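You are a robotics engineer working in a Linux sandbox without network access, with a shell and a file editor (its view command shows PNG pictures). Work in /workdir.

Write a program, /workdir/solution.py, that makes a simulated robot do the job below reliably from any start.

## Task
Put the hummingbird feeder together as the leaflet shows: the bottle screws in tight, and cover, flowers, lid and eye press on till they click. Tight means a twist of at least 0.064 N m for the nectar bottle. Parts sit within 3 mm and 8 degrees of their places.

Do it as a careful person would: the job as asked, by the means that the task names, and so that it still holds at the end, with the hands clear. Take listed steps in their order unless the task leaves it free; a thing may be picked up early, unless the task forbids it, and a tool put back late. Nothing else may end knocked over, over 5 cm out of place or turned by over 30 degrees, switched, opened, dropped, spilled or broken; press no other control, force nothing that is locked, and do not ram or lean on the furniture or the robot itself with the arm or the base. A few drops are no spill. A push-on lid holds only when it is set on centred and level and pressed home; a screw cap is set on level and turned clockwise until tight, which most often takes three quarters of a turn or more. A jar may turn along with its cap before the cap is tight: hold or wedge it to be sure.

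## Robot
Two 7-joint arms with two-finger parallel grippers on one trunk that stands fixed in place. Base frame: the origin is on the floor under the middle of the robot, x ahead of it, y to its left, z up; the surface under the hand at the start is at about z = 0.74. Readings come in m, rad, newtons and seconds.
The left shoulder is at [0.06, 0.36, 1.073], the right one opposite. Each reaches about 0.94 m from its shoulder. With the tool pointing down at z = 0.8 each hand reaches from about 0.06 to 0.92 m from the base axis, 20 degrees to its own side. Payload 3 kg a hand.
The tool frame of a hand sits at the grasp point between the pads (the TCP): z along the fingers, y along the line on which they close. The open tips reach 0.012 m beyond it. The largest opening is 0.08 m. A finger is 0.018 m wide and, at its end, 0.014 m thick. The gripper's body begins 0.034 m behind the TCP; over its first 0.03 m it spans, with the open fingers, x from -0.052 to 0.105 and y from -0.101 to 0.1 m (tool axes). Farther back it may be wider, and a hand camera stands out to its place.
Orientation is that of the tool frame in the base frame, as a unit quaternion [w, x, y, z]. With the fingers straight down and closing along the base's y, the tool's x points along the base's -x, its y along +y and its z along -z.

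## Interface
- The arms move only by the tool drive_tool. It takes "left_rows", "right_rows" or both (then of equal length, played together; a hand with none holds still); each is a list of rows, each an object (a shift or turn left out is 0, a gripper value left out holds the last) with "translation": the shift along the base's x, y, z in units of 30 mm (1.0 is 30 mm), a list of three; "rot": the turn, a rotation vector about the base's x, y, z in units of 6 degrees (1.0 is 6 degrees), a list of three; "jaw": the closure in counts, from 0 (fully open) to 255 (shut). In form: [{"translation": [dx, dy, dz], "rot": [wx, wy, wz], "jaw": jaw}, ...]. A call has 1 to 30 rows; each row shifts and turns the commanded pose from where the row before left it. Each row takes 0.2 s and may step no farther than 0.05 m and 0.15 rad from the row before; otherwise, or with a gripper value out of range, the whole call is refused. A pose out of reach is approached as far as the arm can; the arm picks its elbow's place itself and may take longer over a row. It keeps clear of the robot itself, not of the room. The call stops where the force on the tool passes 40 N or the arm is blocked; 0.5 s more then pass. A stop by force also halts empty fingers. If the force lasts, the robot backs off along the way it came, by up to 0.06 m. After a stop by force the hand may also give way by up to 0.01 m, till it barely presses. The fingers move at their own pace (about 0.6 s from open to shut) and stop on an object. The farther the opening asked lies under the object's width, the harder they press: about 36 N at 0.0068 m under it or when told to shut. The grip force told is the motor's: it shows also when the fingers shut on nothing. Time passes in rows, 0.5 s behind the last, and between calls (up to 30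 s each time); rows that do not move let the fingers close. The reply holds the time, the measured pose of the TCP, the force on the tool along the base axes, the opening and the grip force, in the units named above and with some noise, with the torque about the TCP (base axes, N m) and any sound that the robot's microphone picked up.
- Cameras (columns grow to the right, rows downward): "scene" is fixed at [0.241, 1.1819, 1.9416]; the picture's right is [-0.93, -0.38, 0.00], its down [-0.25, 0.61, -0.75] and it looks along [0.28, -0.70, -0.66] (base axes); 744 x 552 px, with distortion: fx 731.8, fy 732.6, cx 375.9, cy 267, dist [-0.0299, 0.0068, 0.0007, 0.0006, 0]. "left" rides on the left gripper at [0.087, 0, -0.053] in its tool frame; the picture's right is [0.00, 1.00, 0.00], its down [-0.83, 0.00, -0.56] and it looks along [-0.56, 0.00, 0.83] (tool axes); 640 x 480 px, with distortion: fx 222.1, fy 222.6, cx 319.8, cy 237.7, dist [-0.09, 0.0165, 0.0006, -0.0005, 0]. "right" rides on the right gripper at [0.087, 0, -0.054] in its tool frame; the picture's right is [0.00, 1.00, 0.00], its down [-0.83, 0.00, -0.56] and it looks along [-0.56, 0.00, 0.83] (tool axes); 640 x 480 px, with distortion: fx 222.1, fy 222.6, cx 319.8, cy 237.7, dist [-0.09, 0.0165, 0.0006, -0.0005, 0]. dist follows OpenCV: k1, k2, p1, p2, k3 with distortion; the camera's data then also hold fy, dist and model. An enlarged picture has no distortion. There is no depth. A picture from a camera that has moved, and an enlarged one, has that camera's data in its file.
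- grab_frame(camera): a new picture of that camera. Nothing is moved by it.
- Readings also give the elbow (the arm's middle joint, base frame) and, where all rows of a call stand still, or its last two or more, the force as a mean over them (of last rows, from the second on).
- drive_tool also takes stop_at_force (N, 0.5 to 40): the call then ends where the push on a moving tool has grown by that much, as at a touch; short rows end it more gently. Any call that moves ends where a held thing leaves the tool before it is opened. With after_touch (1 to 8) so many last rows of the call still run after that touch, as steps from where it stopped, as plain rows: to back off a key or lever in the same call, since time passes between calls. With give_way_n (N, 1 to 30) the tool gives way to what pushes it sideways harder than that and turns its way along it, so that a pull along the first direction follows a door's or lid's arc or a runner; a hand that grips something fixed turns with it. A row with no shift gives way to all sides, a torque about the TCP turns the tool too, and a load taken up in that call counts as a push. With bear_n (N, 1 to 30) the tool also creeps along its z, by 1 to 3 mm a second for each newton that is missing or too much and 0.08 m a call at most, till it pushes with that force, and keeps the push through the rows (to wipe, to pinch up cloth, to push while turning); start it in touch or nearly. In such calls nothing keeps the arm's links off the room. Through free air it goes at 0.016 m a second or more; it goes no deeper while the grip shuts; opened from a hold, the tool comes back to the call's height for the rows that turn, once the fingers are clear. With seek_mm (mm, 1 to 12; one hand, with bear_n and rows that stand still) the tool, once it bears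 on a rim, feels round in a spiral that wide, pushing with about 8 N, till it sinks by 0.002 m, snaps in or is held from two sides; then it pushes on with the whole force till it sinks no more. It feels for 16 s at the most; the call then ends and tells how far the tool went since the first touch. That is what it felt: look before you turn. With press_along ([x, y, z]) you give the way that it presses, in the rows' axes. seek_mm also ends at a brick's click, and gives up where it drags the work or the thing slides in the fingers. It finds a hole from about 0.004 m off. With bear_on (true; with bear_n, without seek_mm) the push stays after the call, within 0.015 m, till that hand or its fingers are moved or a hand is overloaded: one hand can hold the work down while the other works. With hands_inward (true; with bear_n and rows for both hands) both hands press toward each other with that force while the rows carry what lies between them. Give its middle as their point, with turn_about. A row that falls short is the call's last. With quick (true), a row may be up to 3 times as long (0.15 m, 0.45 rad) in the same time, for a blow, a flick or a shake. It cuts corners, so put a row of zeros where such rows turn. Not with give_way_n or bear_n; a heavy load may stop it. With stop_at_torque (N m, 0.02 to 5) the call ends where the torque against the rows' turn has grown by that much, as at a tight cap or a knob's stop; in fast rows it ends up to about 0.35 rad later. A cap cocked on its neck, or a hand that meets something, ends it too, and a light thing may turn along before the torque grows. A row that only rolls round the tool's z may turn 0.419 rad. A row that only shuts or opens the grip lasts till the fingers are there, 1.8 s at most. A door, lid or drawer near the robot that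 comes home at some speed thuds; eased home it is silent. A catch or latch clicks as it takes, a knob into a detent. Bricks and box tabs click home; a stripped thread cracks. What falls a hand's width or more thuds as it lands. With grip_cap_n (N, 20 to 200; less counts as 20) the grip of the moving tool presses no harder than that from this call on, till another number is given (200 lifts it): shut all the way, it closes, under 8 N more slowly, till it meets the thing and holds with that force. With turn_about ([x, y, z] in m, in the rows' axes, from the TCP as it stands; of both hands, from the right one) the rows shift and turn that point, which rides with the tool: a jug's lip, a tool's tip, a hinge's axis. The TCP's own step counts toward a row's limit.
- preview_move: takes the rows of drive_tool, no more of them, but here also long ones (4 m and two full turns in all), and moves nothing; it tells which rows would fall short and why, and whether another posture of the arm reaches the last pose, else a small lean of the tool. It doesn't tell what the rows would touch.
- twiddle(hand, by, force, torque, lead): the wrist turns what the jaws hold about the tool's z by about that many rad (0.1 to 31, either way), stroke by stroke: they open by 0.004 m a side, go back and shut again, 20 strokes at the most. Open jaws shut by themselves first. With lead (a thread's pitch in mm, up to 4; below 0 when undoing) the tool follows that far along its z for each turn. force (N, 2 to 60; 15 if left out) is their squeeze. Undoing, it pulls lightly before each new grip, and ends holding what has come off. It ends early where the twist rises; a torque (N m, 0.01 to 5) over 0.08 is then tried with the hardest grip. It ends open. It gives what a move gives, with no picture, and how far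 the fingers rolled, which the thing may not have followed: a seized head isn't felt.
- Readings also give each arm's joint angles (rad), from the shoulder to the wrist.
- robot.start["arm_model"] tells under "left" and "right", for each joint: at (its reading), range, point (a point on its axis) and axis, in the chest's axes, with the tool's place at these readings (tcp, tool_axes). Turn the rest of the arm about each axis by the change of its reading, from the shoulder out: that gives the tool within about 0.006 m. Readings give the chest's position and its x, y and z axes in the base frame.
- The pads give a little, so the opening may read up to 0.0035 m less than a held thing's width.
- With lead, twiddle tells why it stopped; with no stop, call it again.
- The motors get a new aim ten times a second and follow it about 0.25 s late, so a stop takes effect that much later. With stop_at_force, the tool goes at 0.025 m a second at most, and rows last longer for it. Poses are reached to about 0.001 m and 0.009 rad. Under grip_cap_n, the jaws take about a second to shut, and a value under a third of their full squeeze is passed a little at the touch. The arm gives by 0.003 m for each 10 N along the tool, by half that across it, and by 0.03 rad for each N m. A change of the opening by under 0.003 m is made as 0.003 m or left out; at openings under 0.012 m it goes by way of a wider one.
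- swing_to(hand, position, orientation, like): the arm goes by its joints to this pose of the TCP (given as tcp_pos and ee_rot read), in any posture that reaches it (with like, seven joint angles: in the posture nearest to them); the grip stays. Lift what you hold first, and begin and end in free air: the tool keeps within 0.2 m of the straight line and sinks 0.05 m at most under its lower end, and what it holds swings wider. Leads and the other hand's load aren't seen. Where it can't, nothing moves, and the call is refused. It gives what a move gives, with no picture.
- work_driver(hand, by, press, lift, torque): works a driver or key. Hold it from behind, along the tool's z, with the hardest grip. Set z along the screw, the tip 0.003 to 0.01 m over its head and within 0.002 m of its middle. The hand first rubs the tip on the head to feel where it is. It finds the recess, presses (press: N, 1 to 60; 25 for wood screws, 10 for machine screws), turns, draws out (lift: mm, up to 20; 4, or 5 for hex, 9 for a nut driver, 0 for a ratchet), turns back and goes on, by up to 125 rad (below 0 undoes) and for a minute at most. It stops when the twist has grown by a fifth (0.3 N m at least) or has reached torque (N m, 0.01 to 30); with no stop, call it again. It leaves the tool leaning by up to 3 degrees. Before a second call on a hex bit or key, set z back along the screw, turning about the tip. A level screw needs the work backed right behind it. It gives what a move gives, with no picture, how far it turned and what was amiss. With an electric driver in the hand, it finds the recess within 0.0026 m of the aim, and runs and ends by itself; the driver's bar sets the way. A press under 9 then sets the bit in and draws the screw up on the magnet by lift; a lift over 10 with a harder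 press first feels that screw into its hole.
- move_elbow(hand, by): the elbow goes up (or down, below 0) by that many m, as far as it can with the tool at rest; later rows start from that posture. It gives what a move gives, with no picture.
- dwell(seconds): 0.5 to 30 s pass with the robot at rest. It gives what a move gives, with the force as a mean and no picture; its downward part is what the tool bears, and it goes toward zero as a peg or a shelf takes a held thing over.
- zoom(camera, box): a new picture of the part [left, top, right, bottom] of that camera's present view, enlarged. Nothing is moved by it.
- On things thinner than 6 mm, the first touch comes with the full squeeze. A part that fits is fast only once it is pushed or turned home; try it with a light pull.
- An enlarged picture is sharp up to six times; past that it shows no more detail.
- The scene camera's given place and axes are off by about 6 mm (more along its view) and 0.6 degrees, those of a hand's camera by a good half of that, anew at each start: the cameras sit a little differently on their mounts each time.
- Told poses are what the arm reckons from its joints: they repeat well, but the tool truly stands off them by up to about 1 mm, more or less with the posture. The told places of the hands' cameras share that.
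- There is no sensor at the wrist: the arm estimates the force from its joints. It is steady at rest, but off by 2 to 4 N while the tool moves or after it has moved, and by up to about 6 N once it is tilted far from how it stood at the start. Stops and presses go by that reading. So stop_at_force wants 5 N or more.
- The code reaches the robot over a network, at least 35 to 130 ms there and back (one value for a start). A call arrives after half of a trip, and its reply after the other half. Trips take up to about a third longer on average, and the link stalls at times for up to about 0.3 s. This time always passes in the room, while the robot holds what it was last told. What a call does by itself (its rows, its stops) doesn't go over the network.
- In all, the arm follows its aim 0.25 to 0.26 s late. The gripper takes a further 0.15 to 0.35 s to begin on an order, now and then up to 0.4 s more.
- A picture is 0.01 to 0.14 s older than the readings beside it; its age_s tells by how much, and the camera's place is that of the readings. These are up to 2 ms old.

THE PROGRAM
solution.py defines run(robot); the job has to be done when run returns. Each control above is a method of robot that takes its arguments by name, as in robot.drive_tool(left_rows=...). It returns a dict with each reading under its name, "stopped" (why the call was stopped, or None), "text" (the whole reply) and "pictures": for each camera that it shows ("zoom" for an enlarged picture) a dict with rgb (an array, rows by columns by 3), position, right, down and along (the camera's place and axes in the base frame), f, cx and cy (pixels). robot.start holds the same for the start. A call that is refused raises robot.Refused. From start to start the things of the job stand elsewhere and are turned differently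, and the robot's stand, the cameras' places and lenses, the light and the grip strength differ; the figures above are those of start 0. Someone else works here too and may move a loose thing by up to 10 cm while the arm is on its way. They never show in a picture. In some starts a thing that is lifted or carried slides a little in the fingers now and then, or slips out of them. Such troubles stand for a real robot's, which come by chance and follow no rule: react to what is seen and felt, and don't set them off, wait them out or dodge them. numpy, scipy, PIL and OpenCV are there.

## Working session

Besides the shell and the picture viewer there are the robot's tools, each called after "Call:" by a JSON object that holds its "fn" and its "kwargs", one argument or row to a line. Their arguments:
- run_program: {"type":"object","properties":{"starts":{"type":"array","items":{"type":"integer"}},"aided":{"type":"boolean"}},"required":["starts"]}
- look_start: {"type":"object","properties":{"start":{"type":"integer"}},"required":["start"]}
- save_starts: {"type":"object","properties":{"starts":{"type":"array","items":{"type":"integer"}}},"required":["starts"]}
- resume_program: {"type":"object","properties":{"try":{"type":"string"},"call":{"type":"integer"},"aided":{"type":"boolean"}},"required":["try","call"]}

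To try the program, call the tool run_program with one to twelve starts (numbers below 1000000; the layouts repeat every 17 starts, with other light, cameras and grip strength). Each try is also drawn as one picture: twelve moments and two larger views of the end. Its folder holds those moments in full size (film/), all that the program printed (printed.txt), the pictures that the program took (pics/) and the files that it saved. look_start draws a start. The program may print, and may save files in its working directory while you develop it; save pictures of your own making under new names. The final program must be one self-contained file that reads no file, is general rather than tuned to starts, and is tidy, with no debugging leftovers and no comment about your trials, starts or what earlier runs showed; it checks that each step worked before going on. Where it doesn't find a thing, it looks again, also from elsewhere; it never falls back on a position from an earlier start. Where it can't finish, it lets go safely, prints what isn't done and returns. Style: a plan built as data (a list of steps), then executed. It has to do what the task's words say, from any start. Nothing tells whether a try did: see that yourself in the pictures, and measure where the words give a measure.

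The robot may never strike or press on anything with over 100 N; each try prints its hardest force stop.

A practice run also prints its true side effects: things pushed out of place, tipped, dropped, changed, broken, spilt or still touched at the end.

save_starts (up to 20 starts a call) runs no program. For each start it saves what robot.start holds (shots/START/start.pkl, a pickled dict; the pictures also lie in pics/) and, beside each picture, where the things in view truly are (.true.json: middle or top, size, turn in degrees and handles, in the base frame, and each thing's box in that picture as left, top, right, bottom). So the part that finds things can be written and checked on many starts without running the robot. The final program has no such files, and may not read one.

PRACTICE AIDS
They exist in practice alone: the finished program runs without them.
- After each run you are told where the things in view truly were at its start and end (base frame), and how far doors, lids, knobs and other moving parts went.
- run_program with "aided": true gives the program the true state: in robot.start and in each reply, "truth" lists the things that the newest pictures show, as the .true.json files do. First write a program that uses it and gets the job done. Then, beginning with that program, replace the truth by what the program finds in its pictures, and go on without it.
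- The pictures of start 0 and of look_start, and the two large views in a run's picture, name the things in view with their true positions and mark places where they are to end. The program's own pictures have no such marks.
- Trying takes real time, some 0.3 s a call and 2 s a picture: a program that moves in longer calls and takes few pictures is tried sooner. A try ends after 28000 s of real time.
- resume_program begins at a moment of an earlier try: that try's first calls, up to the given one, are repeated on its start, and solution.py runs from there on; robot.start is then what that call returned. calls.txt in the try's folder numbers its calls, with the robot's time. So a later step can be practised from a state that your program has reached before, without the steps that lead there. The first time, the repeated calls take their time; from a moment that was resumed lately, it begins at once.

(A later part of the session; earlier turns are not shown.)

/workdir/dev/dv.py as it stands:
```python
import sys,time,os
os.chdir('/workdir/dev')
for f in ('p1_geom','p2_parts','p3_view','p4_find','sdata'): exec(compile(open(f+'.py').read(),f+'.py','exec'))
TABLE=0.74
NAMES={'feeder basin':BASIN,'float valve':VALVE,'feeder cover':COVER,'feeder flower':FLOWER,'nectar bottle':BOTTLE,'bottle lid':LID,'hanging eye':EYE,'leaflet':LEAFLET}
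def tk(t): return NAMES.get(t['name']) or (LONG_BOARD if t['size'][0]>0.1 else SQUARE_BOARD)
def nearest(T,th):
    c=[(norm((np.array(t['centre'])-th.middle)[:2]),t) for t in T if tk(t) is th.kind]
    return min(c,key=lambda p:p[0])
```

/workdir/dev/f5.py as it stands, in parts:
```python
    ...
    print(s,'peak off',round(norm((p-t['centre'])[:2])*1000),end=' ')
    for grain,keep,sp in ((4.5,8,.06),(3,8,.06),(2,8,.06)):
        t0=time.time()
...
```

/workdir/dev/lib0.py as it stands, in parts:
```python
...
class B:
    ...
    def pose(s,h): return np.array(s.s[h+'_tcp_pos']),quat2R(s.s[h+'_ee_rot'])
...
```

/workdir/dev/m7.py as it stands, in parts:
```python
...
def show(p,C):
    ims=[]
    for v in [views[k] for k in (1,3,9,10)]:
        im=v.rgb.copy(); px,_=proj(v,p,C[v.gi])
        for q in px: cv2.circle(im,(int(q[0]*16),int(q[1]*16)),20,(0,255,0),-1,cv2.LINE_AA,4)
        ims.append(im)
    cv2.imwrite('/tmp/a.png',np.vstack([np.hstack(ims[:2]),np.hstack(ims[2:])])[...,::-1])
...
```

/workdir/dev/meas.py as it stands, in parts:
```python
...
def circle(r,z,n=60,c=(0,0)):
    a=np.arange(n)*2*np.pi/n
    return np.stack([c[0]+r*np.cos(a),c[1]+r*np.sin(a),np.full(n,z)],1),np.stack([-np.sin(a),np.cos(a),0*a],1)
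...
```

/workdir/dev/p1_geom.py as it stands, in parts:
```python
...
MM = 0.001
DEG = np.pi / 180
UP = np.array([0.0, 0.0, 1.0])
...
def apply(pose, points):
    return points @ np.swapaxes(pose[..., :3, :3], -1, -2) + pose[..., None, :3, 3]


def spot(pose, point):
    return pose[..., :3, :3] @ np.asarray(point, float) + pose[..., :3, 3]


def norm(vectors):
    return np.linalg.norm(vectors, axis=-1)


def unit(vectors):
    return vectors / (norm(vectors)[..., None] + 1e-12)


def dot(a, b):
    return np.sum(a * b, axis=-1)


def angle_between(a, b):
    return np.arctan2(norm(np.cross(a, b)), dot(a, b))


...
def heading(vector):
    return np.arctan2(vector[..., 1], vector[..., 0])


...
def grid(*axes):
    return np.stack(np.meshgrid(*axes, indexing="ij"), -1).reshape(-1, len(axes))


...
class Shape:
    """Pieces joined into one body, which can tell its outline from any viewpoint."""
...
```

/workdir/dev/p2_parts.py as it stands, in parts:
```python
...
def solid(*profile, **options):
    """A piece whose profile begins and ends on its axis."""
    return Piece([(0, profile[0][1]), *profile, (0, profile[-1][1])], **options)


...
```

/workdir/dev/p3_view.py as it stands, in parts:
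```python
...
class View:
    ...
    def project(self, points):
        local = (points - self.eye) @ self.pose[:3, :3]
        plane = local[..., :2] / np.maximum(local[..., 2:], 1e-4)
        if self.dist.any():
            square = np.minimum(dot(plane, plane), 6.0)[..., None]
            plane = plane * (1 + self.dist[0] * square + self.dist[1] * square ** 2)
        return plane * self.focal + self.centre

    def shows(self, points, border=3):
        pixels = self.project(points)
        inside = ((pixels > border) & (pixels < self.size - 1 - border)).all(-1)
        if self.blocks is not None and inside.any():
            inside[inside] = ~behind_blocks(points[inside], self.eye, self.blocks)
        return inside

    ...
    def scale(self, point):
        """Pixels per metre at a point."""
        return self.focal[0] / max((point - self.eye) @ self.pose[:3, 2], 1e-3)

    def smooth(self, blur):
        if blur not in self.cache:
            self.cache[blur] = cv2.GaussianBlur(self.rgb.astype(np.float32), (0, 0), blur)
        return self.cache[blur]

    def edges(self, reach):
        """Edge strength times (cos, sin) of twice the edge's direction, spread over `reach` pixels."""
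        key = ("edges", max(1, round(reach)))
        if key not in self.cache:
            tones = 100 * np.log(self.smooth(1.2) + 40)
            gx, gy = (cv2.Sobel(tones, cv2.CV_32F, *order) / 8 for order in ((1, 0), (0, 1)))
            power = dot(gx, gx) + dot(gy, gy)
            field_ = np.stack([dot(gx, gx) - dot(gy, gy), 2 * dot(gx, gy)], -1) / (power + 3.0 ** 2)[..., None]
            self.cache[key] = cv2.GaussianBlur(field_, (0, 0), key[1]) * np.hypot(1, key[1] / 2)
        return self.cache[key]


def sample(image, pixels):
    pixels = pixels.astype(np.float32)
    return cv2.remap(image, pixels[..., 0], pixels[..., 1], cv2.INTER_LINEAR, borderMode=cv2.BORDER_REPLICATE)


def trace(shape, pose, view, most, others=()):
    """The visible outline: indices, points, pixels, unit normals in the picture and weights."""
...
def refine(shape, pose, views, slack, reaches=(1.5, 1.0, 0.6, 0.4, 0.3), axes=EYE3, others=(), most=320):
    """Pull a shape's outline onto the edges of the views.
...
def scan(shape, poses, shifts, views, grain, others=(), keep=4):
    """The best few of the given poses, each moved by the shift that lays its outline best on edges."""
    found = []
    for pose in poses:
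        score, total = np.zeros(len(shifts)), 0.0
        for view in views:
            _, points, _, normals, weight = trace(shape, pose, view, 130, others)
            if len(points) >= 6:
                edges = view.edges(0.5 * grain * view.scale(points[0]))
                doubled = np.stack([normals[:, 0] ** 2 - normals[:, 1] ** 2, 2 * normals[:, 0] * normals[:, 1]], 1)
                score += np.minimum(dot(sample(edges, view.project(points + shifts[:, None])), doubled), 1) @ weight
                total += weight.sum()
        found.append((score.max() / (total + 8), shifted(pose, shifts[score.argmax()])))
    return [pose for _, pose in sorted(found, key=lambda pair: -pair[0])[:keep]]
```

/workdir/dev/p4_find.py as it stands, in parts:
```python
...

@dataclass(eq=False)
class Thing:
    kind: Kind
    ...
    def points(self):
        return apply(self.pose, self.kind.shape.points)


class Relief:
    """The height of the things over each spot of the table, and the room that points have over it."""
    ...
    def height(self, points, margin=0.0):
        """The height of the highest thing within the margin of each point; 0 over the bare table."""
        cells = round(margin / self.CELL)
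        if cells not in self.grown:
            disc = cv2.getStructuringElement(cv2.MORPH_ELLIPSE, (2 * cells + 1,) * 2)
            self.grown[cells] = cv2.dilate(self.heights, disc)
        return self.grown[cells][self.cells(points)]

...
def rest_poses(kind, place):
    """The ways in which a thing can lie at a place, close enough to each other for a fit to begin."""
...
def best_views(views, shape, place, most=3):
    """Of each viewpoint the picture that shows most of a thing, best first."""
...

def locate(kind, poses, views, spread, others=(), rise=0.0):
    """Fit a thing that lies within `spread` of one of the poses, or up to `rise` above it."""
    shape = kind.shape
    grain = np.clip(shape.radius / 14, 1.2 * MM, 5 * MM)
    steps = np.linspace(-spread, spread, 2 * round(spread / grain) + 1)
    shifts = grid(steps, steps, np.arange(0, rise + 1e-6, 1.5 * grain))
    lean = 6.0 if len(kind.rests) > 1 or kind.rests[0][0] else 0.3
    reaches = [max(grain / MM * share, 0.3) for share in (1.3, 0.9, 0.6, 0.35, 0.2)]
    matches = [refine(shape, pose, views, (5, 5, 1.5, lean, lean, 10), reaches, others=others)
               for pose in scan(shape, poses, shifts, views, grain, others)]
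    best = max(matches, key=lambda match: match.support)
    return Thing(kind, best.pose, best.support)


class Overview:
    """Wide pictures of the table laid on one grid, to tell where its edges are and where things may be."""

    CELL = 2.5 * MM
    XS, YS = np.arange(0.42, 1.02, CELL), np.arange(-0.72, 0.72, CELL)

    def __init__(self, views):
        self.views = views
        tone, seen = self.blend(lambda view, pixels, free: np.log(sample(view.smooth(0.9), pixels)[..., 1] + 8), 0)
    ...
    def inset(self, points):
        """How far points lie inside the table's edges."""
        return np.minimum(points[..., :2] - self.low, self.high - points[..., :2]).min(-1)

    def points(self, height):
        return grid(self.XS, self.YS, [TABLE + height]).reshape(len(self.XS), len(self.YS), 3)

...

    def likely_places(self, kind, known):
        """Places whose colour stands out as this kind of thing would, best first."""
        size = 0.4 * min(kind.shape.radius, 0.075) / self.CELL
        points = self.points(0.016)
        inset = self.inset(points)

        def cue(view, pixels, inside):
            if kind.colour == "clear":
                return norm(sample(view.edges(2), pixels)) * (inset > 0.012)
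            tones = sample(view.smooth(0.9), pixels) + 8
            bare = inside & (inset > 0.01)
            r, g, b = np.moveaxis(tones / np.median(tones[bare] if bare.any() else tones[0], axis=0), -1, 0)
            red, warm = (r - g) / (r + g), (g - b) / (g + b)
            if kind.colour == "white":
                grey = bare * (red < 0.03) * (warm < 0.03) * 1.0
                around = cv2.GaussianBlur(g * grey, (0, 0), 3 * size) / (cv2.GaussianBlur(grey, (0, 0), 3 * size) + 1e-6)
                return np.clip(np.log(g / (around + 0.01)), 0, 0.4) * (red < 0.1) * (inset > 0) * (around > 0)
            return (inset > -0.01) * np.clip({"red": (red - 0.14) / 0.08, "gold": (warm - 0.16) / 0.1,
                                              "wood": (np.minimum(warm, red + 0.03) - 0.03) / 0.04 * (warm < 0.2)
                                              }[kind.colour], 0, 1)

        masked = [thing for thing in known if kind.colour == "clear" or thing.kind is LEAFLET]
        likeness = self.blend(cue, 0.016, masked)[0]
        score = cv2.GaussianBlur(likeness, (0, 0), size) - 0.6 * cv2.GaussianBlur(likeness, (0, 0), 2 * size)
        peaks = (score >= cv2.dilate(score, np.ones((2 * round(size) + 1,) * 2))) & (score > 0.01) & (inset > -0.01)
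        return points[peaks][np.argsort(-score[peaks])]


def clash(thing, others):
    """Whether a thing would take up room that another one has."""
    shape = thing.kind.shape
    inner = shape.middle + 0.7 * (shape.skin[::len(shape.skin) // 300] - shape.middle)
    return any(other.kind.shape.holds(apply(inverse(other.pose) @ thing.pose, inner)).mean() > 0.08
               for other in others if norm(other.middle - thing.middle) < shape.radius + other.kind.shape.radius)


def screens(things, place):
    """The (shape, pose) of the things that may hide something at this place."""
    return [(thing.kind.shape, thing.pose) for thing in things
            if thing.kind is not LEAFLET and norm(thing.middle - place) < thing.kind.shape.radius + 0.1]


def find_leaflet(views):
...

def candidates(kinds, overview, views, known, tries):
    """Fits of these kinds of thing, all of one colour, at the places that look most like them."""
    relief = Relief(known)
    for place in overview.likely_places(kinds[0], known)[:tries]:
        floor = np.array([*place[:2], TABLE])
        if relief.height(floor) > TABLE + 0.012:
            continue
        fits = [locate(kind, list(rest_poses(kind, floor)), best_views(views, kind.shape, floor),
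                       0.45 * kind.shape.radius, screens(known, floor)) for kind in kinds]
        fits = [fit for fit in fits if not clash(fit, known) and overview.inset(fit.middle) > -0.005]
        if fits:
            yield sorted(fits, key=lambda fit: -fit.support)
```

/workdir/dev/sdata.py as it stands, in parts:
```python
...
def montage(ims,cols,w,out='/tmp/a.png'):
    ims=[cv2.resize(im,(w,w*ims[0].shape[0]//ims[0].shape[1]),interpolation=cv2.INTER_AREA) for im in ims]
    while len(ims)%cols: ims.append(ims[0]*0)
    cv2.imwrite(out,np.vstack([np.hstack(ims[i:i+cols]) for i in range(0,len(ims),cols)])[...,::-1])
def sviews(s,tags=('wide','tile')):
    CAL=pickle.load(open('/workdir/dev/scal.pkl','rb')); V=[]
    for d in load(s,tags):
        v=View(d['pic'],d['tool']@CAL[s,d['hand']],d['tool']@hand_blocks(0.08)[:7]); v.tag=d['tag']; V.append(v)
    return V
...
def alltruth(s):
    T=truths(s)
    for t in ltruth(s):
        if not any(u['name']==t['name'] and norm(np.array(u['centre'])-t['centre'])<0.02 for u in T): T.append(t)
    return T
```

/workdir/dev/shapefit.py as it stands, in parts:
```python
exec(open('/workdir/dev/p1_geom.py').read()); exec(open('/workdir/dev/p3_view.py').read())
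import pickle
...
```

View /tmp/a.png

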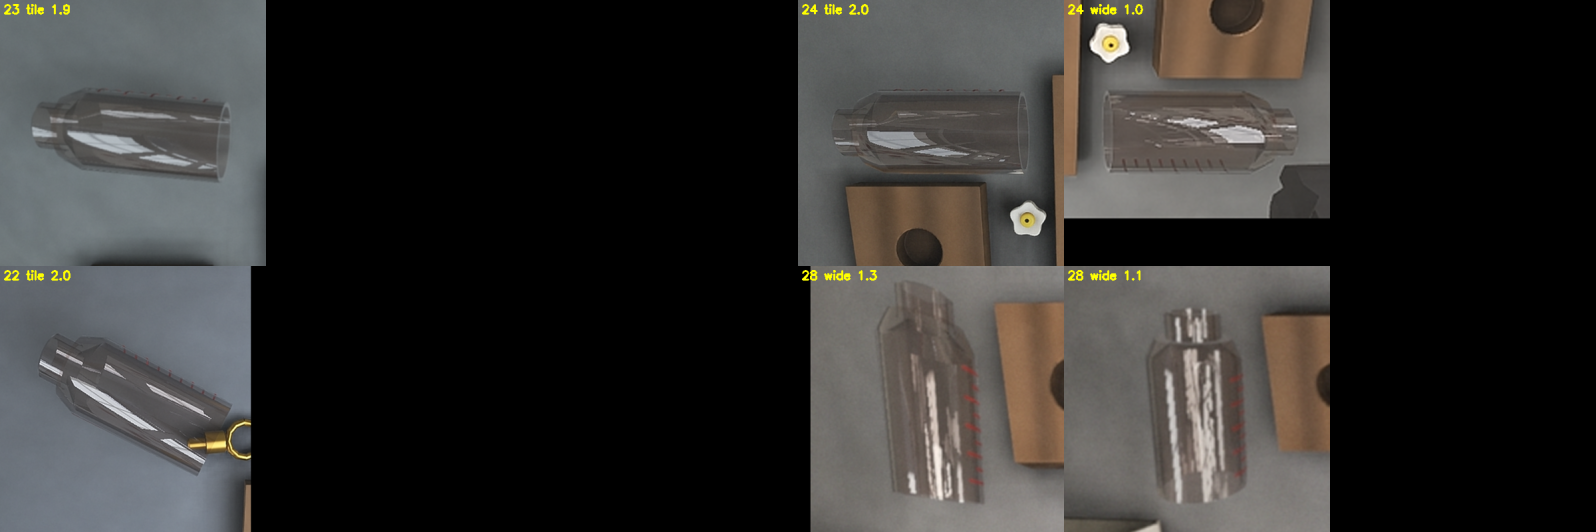

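```bash
cd /workdir/dev; python - <<'E'
s=open('p3_view.py').read()
s=s.replace('''    def edges(self, reach):''','''    def tint(self):
        """How much redder than green each pixel is, which sets the clear bottle off from the table."""
        if "tint" not in self.cache:
            tones = np.log(self.smooth(2.0) + 8)
            self.cache["tint"] = tones[..., 0] - tones[..., 1]
        return self.cache["tint"]

    def edges(self, reach):''')
s=s.replace('''            _, points, _, normals, weight = trace(shape, pose, view, 130, others)
            if len(points) >= 6:
                edges = view.edges(0.5 * grain * view.scale(points[0]))
                doubled = np.stack([normals[:, 0] ** 2 - normals[:, 1] ** 2, 2 * normals[:, 0] * normals[:, 1]], 1)
                score += np.minimum(dot(sample(edges, view.project(points + shifts[:, None])), doubled), 1) @ weight
                total += weight.sum()
''','''            _, points, pixels, normals, weight = trace(shape, pose, view, 130, others)
            if len(points) < 6:
                continue
            reach, moved = grain * view.scale(points[0]), view.project(points + shifts[:, None])
            doubled = np.stack([normals[:, 0] ** 2 - normals[:, 1] ** 2, 2 * normals[:, 0] * normals[:, 1]], 1)
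            merit = np.minimum(dot(sample(view.edges(reach / 2), moved), doubled), 1)
            if shape.clear:
                out = normals * reach * np.sign(dot(normals, pixels - view.project(spot(pose, shape.middle))))[:, None]
                merit += np.clip((sample(view.tint(), moved - out) - sample(view.tint(), moved + out)) / 0.06, -1, 1)
            score += (merit * ((moved > 0) & (moved < view.size)).all(-1)) @ weight
            total += weight.sum()
''')
open('p3_view.py','w').write(s)
s=open('f5.py').read()
s=s.replace("((4.5,8,.06),(3,8,.06),(2,8,.06))","((4.5,4,.03),(4.5,4,.06),(3,4,.036))")
open('f5.py','w').write(s)
E
(python f5.py 0 1 19 20 21 22 23 24 25 > /tmp/o1 2>&1 &  python f5.py 26 27 28 29 30 31 32 33 > /tmp/o2 2>&1; wait; cat /tmp/o1 /tmp/o2)
```

```text
0 peak off 10 | 0.8 0.64 #1 0.5s | 0.8 0.64 #0 1.2s | 0.8 0.64 #3 1.1s 
1 peak off 28 | 1.1 0.60 #0 0.6s | 1.0 0.60 #1 1.2s | 1.1 0.60 #3 1.0s 
19 peak off 12 | 1.1 0.73 #0 0.5s | 1.0 0.73 #1 1.2s | 1.0 0.73 #0 1.0s 
20 peak off 12 | 1.9 0.68 #2 0.5s | 1.9 0.68 #2 1.0s | 1.9 0.67 #0 0.8s 
21 peak off 13 | 0.4 0.57 #2 0.5s | 0.5 0.57 #0 1.0s | 0.4 0.57 #0 0.9s 
22 peak off 11 | 0.4 0.65 #1 0.5s | 0.4 0.65 #2 1.1s | 0.4 0.65 #0 1.0s 
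23 peak off 1 | 1.0 0.58 #1 0.3s | 1.0 0.58 #1 0.6s | 1.0 0.58 #0 0.5s 
24 peak off 16 | 0.2 0.54 #0 0.8s | 0.2 0.54 #0 1.6s | 0.2 0.54 #0 1.6s 
25 peak off 15 | 1.0 0.68 #2 0.7s | 1.0 0.68 #2 1.4s | 1.1 0.68 #3 1.3s 
26 peak off 1 | 2.4 0.60 #0 0.5s | 2.5 0.60 #1 1.1s | 2.3 0.60 #1 1.0s 
27 peak off 9 | 1.9 0.51 #1 0.4s | 1.9 0.50 #1 1.0s | 1.9 0.51 #1 0.9s 
28 peak off 19 | 2.1 0.55 #2 0.5s | 2.0 0.55 #2 1.1s | 2.1 0.54 #0 1.0s 
29 peak off 9 | 1.2 0.63 #1 0.6s | 1.2 0.63 #1 1.2s | 1.2 0.63 #0 1.1s 
30 peak off 21 | 1.6 0.59 #2 0.6s | 1.6 0.59 #0 1.3s | 1.6 0.59 #0 1.2s 
31 peak off 5 | 0.5 0.56 #2 0.5s | 0.4 0.57 #2 1.1s | 0.4 0.57 #0 0.9s 
32 peak off 9 | 0.4 0.66 #1 0.3s | 0.4 0.66 #1 0.5s | 0.4 0.66 #1 0.5s 
33 peak off 15 | 1.4 0.62 #1 0.6s | 1.3 0.62 #1 1.4s | 1.4 0.62 #1 1.3s 
```

```bash
cd /workdir/dev; sed -n 1,66p shapefit.py | grep -n "def " ; cat >> dv.py <<'E'
KN={k.name:k for k in (BASIN,COVER,VALVE,FLOWER,BOTTLE,LID,EYE,LONG_BOARD,SQUARE_BOARD,LEAFLET)}
def crop(v,p,half,things=(),n=320,label='',others=()):
    c=v.project(np.array(p)); h=half*v.scale(np.array(p))
    M=np.array([[2*h/n,0,c[0]-h],[0,2*h/n,c[1]-h]])
    im=cv2.warpAffine(v.rgb,M,(n,n),flags=cv2.WARP_INVERSE_MAP|cv2.INTER_CUBIC)
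    for th in things:
        px=trace(th.kind.shape,th.pose,v,260,others)[2]
        for u in (px-M[:,2])/M[0,0]: cv2.circle(im,(int(u[0]*16),int(u[1]*16)),10,(0,255,0),-1,cv2.LINE_AA,4)
    cv2.putText(im,label,(5,16),0,.5,(255,255,0),1); return im
E
cat > f6.py <<'E'
exec(open('/workdir/dev/dv.py').read())
ims=[]
for s,tl in ((22,180),(25,180),(28,180),(29,180),(0,90),(24,54)):
    V=sviews(s); T=alltruth(s); t=[t for t in T if tk(t) is FLOWER and abs(t['tilt']-tl)<5][0]; p=np.array(t['centre']); f=p*[1,1,0]+[0,0,TABLE]
    vs=best_views(V,FLOWER.shape,p)
    th=locate(FLOWER,[q for q in rest_poses(FLOWER,f) if abs(np.degrees(angle_between(q[:3,2],UP))-tl)<3],vs,0.006)
    print(s,t['tilt'],np.degrees(th.tilt),th.support,(th.middle-p)*1000,th.points[:,2].min(), np.degrees(heading(th.pose[2,:3]*-1))%72)
    for v in (vs*2)[:2]:
        ims+= [crop(v,p,0.022,label=f'{s} {v.tag}'),crop(v,p,0.022,[th])]
montage(ims,8,200)
E
python f6.py
```

```text
4:def quat2R(q): return Rotation.from_quat([q[1],q[2],q[3],q[0]]).as_matrix()
5:def campose(p):
10:def truth(s,name):
16:def mkview(d,cal):
21:def overlay(items,out,cols=4,w=480):
29:def fitshape(make,par,sig,groups,reaches,slack=(3,3,0.15,0.05,0.05,20),cal=None,viewsig=0.15):
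36:        def ends(S): return np.concatenate([q.start for q in S.pieces]),np.concatenate([q.end for q in S.pieces])
22 180 179.54036329390905 0.6593307200464402 [-0.07211573 -0.49174947  1.20643704] 0.7411814200495147 32.01748933378866
25 180 177.7799501133638 0.6298509040283019 [ 0.57177577 -1.23344367  2.34516384] 0.7422316369572244 3.079225436364526
28 180 176.1902442638142 0.5890216458201366 [-0.11766408  0.99898525  1.83781065] 0.7416538962218219 10.889492253226143
29 180 175.95205531735758 0.5407449009634228 [-0.72742134  0.32906385  0.37115196] 0.7401773705640649 37.83692951542197
0 90 88.81123251860927 0.6747443274913975 [-0.28117455 -0.08342465  0.43075938] 0.7413339590944467 32.22526181618436
24 54 52.18373530977997 0.8357849505799844 [-0.29166181 -0.32467581 -0.26160257] 0.7398543050252063 30.952456389294206
```

View /tmp/a.png

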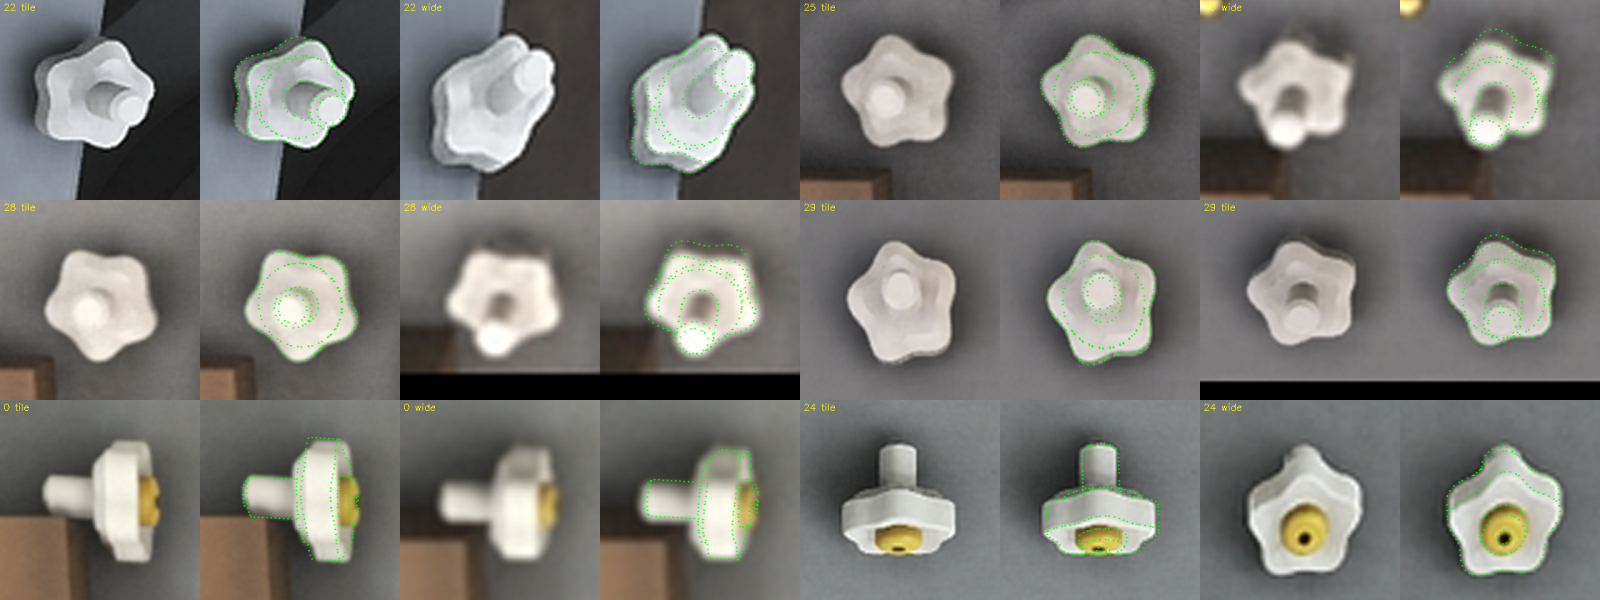

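```bash
cd /workdir/dev; python - <<'E'
s=open('p4_find.py').read()
a=s.index('def locate('); b=s.index('class Overview')
s=s[:a]+'''def miscoloured(thing, views):
    """Whether a white thing shows a flower's yellow centre where it should not, or hides it where it should show."""
    votes = []
    for view in views:
        skin = apply(thing.pose, thing.kind.shape.skin[::4])
        tones = sample(view.smooth(0.9), view.project(thing.middle + 0.85 * (skin - thing.middle))[None])[0] + 8
        warm = np.log(tones[:, 1] / tones[:, 2])
        facing = dot(unit(view.eye - thing.middle), thing.pose[:3, 2]) if thing.kind is FLOWER else -1
        if abs(facing) > 0.4 and view.shows(skin).mean() > 0.9:
            votes.append((np.percentile(warm, 97) - np.percentile(warm, 20) > 0.35) != (facing > 0))
    return bool(votes) and all(votes)


def locate(kind, poses, views, spread, others=(), rise=0.0, lean=0.5):
    """Fit a thing that lies within `spread` of one of the poses, or up to `rise` above it."""
    shape = kind.shape
    grain = np.clip(shape.radius / 14, 1.2 * MM, 5 * MM)
    steps = np.linspace(-spread, spread, 2 * round(spread / grain) + 1)
    shifts = grid(steps, steps, np.arange(0, rise + 1e-6, 1.5 * grain))
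    reaches = [max(grain / MM * share, 0.3) for share in (1.3, 0.9, 0.6, 0.35, 0.2)]
    fits = []
    for pose in scan(shape, poses, shifts, views, grain, others, keep=6):
        match = refine(shape, pose, views, (5, 5, 1.0, lean, lean, 10), reaches, others=others)
        fits.append(Thing(kind, match.pose, match.support))
        if kind.colour == "white" and miscoloured(fits[-1], views):
            fits[-1].support /= 2
    return max(fits, key=lambda fit: fit.support)


'''+s[b:]
s=s.replace("0.45 * kind.shape.radius, screens(known, floor))","(0.8 if kind.shape.clear else 0.45) * kind.shape.radius, screens(known, floor))")
open('p4_find.py','w').write(s)
E
(python f3.py 0 1 19 20 21 22 23 24 25 > /tmp/o1 2>&1 &  python f3.py 26 27 28 29 30 31 32 33 > /tmp/o2 2>&1; wait; cat /tmp/o1 /tmp/o2 | sed 's/.*lid /lid /')
```

```text
lid 1 #0 0.83/0.36 0 | hang 1 #0 0.56/0.36 101 | bott 1 #0 0.64/0.24 90 | 26s
     0:ok v0 1 0.94/0.19 | 1:ok l0 1 0.88/0.25 | 2:ok l0 1 0.80/0.25 | 3:ok l0 1 0.76/0.26 | 4:ok l0 1 0.74/0.29 | 5:ok l90 0 0.66/0.40 | x0.25
lid 1 #0 0.90/0.33 0 | hang 1 #0 0.76/0.34 100 | bott 1 #0 0.60/0.28 90 | 21s
     0:ok v0 2 0.92/0.34 | 1:ok l0 1 0.86/0.28 | 2:ok l0 1 0.81/0.29 | 3:ok l0 1 0.82/0.24 | 4:ok l54 2 0.63/0.30 | 5:ok l0 1 0.87/0.26 | x0.45
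lid 1 #0 0.80/0.37 0 | hang 1 #0 0.62/0.35 101 | bott 1 #0 0.73/0.26 90 | 22s
     0:ok v0 1 0.92/0.31 | 1:ok l0 1 0.80/0.30 | 2:ok l0 1 0.91/0.30 | 3:ok l0 1 0.88/0.29 | 4:ok l0 0 0.89/0.24 | 5:ok l0 1 0.84/0.24 | x0.28
lid 1 #0 0.84/0.39 0 | hang 1 #0 0.78/0.35 100 | bott 2 #0 0.68/0.33 90 | 25s
     0:ok v0 1 0.96/0.35 | 1:ok l0 1 0.88/0.30 | 2:ok l0 1 0.73/0.25 | 3:ok l0 0 0.72/0.27 | 4:ok l0 1 0.78/0.24 | 5:ok l0 1 0.86/0.29 | x0.21
lid 0 #0 0.86/0.43 0 | hang 1 #0 0.77/0.34 100 | bott 1 #0 0.57/0.28 90 | 25s
     0:ok l0 1 0.86/0.30 | 1:ok l0 1 0.89/0.28 | 2:ok l0 1 0.88/0.29 | 3:ok l0 1 0.80/0.29 | 4:ok l0 0 0.83/0.29 | 5:ok v0 0 0.92/0.29
lid 0 #0 0.84/0.33 0 | hang 0 #0 0.71/0.35 100 | bott 0 #0 0.65/0.22 90 | 25s
     0:ok v0 0 0.94/0.18 | 1:ok l0 0 0.82/0.29 | 2:ok l0 1 0.86/0.27 | 3:ok l0 1 0.81/0.29 | 4:ok l0 1 0.81/0.25 | 5:ok l180 1 0.66/0.55
lid 1 #0 0.81/0.34 0 | hang 1 #0 0.68/0.36 100 | bott 1 #0 0.57/0.25 90 | 26s
     0:ok v0 1 0.91/0.18 | 1:ok l0 0 0.81/0.27 | 2:ok l0 0 0.82/0.26 | 3:ok l0 1 0.82/0.29 | 4:ok l0 1 0.85/0.31 | 5:ok l0 1 0.79/0.30
lid 1 #0 0.89/0.42 0 | hang 1 #0 0.70/0.40 101 | bott 0 #1 0.55/0.23 90 | 23s
     0:ok v0 1 0.94/0.34 | 1:ok l0 0 0.80/0.25 | 2:ok l0 1 0.93/0.24 | 3:ok l0 0 0.89/0.30 | 4:ok l0 1 0.84/0.29 | 5:ok l54 0 0.81/0.30
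lid 0 #0 0.90/0.37 0 | hang 1 #0 0.67/0.33 100 | bott 1 #0 0.68/0.22 90 | 22s
     0:ok l0 1 0.90/0.29 | 1:ok v0 1 0.92/0.28 | 2:ok l180 1 0.62/0.54 | 3:ok l0 1 0.89/0.24 | 4:ok l0 1 0.85/0.28 | 5:ok l0 0 0.85/0.28
lid 2 #0 0.86/0.34 0 | hang 2 #0 0.80/0.37 101 | bott 3 #0 0.60/0.28 90 | 24s
     0:ok l0 1 0.87/0.29 | 1:ok v0 1 0.76/0.31 | 2:ok l0 2 0.77/0.28 | 3:ok l0 1 0.86/0.26 | 4:ok l0 2 0.78/0.27 | 5:ok l0 1 0.74/0.26
lid 1 #0 0.81/0.36 0 | hang 1 #0 0.73/0.35 100 | bott 2 #0 0.51/0.28 90 | 22s
     0:ok l0 1 0.81/0.27 | 1:ok v0 1 0.92/0.31 | 2:ok l0 1 0.88/0.23 | 3:ok l0 1 0.87/0.25 | 4:ok l0 2 0.84/0.27 | 5:ok l0 1 0.81/0.29
lid 0 #0 0.89/0.43 0 | hang 2 #0 0.64/0.32 101 | bott 2 #0 0.55/0.21 90 | 22s
     0:ok l0 3 0.83/0.31 | 1:ok l180 1 0.57/0.52 | 2:ok l0 2 0.86/0.25 | 3:ok v0 1 0.91/0.19 | 4:ok l0 1 0.89/0.27 | 5:ok l0 1 0.83/0.30
lid 1 #0 0.87/0.39 0 | hang 0 #0 0.73/0.33 100 | bott 1 #0 0.63/0.25 90 | 25s
     0:ok v0 1 0.92/0.31 | 1:ok l0 1 0.85/0.28 | 2:ok l0 0 0.88/0.31 | 3:ok l0 0 0.91/0.25 | 4:ok l0 1 0.87/0.31 | 5:WRONGlower180 v0 2 0.55/0.54
lid 1 #0 0.85/0.37 0 | hang 1 #0 0.74/0.31 101 | bott 2 #0 0.59/0.26 90 | 25s
     0:ok v0 1 0.92/0.27 | 1:ok l0 0 0.89/0.25 | 2:ok l0 1 0.88/0.30 | 3:ok l0 1 0.85/0.26 | 4:ok l0 1 0.90/0.27 | 5:ok l0 1 0.85/0.30
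lid 0 #0 0.89/0.43 0 | hang 0 #0 0.68/0.35 100 | bott 0 #0 0.56/0.51 90 | 24s
     0:ok v0 2 0.97/0.33 | 1:ok l0 0 0.84/0.24 | 2:ok l0 0 0.84/0.23 | 3:ok l0 1 0.80/0.24 | 4:ok l0 0 0.83/0.30 | 5:ok l0 1 0.90/0.31 | x0.45 | x0.44
lid 2 #0 0.89/0.47 0 | hang 0 #0 0.69/0.38 100 | bott 0 #0 0.65/0.18 90 | 24s
     0:ok v0 1 0.93/0.31 | 1:ok l0 1 0.87/0.31 | 2:ok l0 0 0.88/0.26 | 3:ok l0 0 0.91/0.28 | 4:ok l0 1 0.89/0.30 | 5:ok l0 1 0.89/0.30
lid 0 #0 0.84/0.44 0 | hang 1 #0 0.70/0.39 100 | bott 1 #0 0.62/0.27 90 | 27s
     0:ok l0 0 0.82/0.29 | 1:ok l0 1 0.86/0.25 | 2:ok l0 0 0.81/0.30 | 3:ok v0 1 0.91/0.16 | 4:ok l54 1 0.62/0.27 | 5:ok l0 0 0.86/0.27 | x0.31 | x0.21
```

```bash
cd /workdir/dev; python - <<'E'
s=open('p4_find.py').read()
a=s.index('def candidates(')
s=s[:a]+'''def gather(kinds, overview, views, known):
    """The things of these kinds, all of one colour, that are on the table and not among the known ones."""
    missing = {kind: kind.count - sum(thing.kind is kind for thing in known) for kind in kinds}
    kinds = [kind for kind in kinds if missing[kind] > 0]
    if not kinds:
        return []
    relief, fits, chosen = Relief(known), [], []
    places = overview.likely_places(kinds[0], known, relief)[:10 + 2 * sum(missing.values())]
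    floors = np.maximum(relief.height(places), TABLE)
    for index in np.argsort(floors > TABLE + 0.012, kind="stable"):
        if len(chosen) == sum(missing.values()) and min(fit.support for fit in chosen) > SURE:
            break
        place = np.array([*places[index, :2], floors[index]])
        for kind in kinds:
            spread = (0.8 if kind.shape.clear else 0.45) * kind.shape.radius + 0.5 * (place[2] - TABLE)
            fit = locate(kind, list(rest_poses(kind, place)), best_views(views, kind.shape, place), spread,
                         screens(known, place))
            if fit.support > LIKELY and overview.inset(fit.middle) > -0.005 and not clash(fit, known):
                fits.append(fit)
        chosen = []
        for fit in sorted(fits, key=lambda fit: -fit.support):
            if sum(other.kind is fit.kind for other in chosen) < missing[fit.kind] and all(
                    norm(other.middle - fit.middle) > fit.kind.shape.radius for other in chosen):
                chosen.append(fit)
    return chosen
'''
s=s.replace('''    return max(fits, key=lambda fit: fit.support)
''','''    best = max(fits, key=lambda fit: fit.support)
    if 20 * DEG < best.tilt < 170 * DEG:
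        match = refine(shape, best.pose, views, (2, 2, 1.0, 3, 3, 3), reaches[1:], others=others)
        if match.support > best.support + 0.03 and not miscoloured(best, views):
            best = Thing(kind, match.pose, match.support)
    return best
''')
s=s.replace("if kind.colour == \"white\" and miscoloured(fits[-1], views):","if miscoloured(fits[-1], views):")
s=s.replace('''    votes = []
    for view in views:
        skin = apply(thing''','''    votes = []
    for view in views if thing.kind.colour == "white" else ():
        skin = apply(thing''')
s=s.replace('''@dataclass(eq=False)
class Thing:''','''LIKELY, SURE = 0.45, 0.55  # shares of a thing's outline that have to lie on edges of the picture


@dataclass(eq=False)
class Thing:''')
s=s.replace("def likely_places(self, kind, known):","def likely_places(self, kind, known, relief):")
s=s.replace('''        inset = self.inset(points)

''','''        inset = self.inset(points)
        covered = cv2.erode((relief.height(points) > 0).astype(np.uint8), np.ones((5, 5)))

''')
s=s.replace('''                return np.clip(np.log(g / (around + 0.01)), 0, 0.4) * (red < 0.1) * (inset > 0) * (around > 0)
''','''                bright = np.clip(np.log(g / (around + 0.01)), 0, 0.4) * (red < 0.1) * (inset > 0)
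                return np.maximum(bright, 0.4 * grey * covered)
''')
open('p4_find.py','w').write(s)
E
cat > f7.py <<'E'
exec(open('/workdir/dev/dv.py').read())
for s in [int(a) for a in sys.argv[1:]] or sorted(SRUNS):
    V=sviews(s); T=alltruth(s); t0=time.time()
    W=[v for v in V if v.tag=='wide']; O=Overview(W)
    known=[find_leaflet(W)]
    for kinds in ([BASIN],[COVER],[LONG_BOARD],[SQUARE_BOARD],[LID],[EYE],[BOTTLE],[FLOWER,VALVE]):
        known+=gather(kinds,O,V,known)
    out=[]
    for th in known[1:]:
        if any(tk(t) is th.kind for t in T):
            d,t=nearest(T,th)
            if d>0.003 or abs(np.degrees(th.tilt)-t['tilt'])>4 or th.support<0.58: out.append(f"{th.kind.name} {d*1000:.0f} {np.degrees(th.tilt):.0f}/{t['tilt']} {th.support:.2f}")
    print(s,len(known),f'{time.time()-t0:.0f}s',out,flush=True)
    pickle.dump(([(k.kind.name,k.pose,k.support) for k in known],O.low,O.high),open(f'/workdir/dev/known{s%17}.pkl','wb'))
E
(python f7.py 0 1 19 20 21 22 23 24 25 > /tmp/o1 2>&1 &  python f7.py 26 27 28 29 30 31 32 33 > /tmp/o2 2>&1; wait; cat /tmp/o1 /tmp/o2)
```

```text
0 14 15s ['hanging eye 1 101/100 0.57']
1 14 13s []
19 14 12s []
20 14 15s []
21 14 15s ['bottle 1 90/90 0.57']
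22 14 14s []
23 14 15s ['bottle 1 90/90 0.57']
24 14 15s ['bottle 0 90/90 0.55']
25 14 12s []
26 14 16s []
27 14 26s ['bottle 2 90/90 0.51']
28 14 26s ['bottle 2 90/90 0.55', 'flower 1 180/180 0.57']
29 14 70s ['flower 115 90/0 0.55']
30 14 13s []
31 14 12s ['bottle 0 90/90 0.56']
32 14 13s []
33 14 15s []
```

```bash
cd /workdir/dev; cat > f8.py <<'E'
exec(open('/workdir/dev/dv.py').read())
cases=[]
for s,tl in ((22,180),(25,180),(28,180),(29,180),(0,90),(24,54),(1,54),(33,54),(20,0),(26,0)):
    V=sviews(s); T=alltruth(s); t=[t for t in T if tk(t) is FLOWER and abs(t['tilt']-tl)<5][0]; p=np.array(t['centre']); f=p*[1,1,0]+[0,0,TABLE]
    cases.append((s,tl,f,best_views(V,FLOWER.shape,p),p))
top=solid((5.2, 21.1), (5.2, 22), (4.6, 23.4), (3.2, 24), (1.5, 24), sides=24, marks=(5,))
stem=solid((3, 0), (4, 1), (4, 13.2), sides=24)
def sh(prof): return Shape([stem,solid(*prof,sides=60,lobes=0.11),top],1)
for name,S in (('old',FLOWER.shape),('a',sh([(8.4,13.1),(8.4,14.8),(11.28,14.8),(11.28,21.1)])),('b',sh([(8.4,13.1),(11.28,15.0),(11.28,21.1)])),('c',sh([(7.5,13.1),(11.28,15.2),(11.28,21.1)])),('d',sh([(7.8,13.1),(9.3,14.6),(11.28,14.9),(11.28,21.1)]))):
    FLOWER.shape=S; out=[]
    for s,tl,f,vs,p in cases:
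        th=locate(FLOWER,[q for q in rest_poses(FLOWER,f) if abs(np.degrees(angle_between(q[:3,2],UP))-tl)<3],vs,0.006)
        out.append(f'{th.support:.2f}({np.degrees(th.tilt):.0f})')
    print(name,*out)
E
python f8.py
```

```text
old 0.66(180) 0.63(180) 0.58(180) 0.54(180) 0.67(90) 0.82(54) 0.71(51) 0.78(52) 0.72(0) 0.75(0)
a 0.70(180) 0.66(180) 0.61(180) 0.60(180) 0.67(90) 0.83(54) 0.73(51) 0.78(53) 0.74(0) 0.75(0)
b 0.87(180) 0.79(180) 0.76(180) 0.73(180) 0.68(90) 0.82(54) 0.75(51) 0.78(53) 0.72(0) 0.75(0)
c 0.88(180) 0.79(180) 0.77(180) 0.73(180) 0.67(90) 0.83(53) 0.75(51) 0.79(53) 0.72(0) 0.75(0)
d 0.75(180) 0.67(180) 0.63(180) 0.62(180) 0.64(90) 0.84(54) 0.76(51) 0.79(53) 0.73(0) 0.75(0)
```

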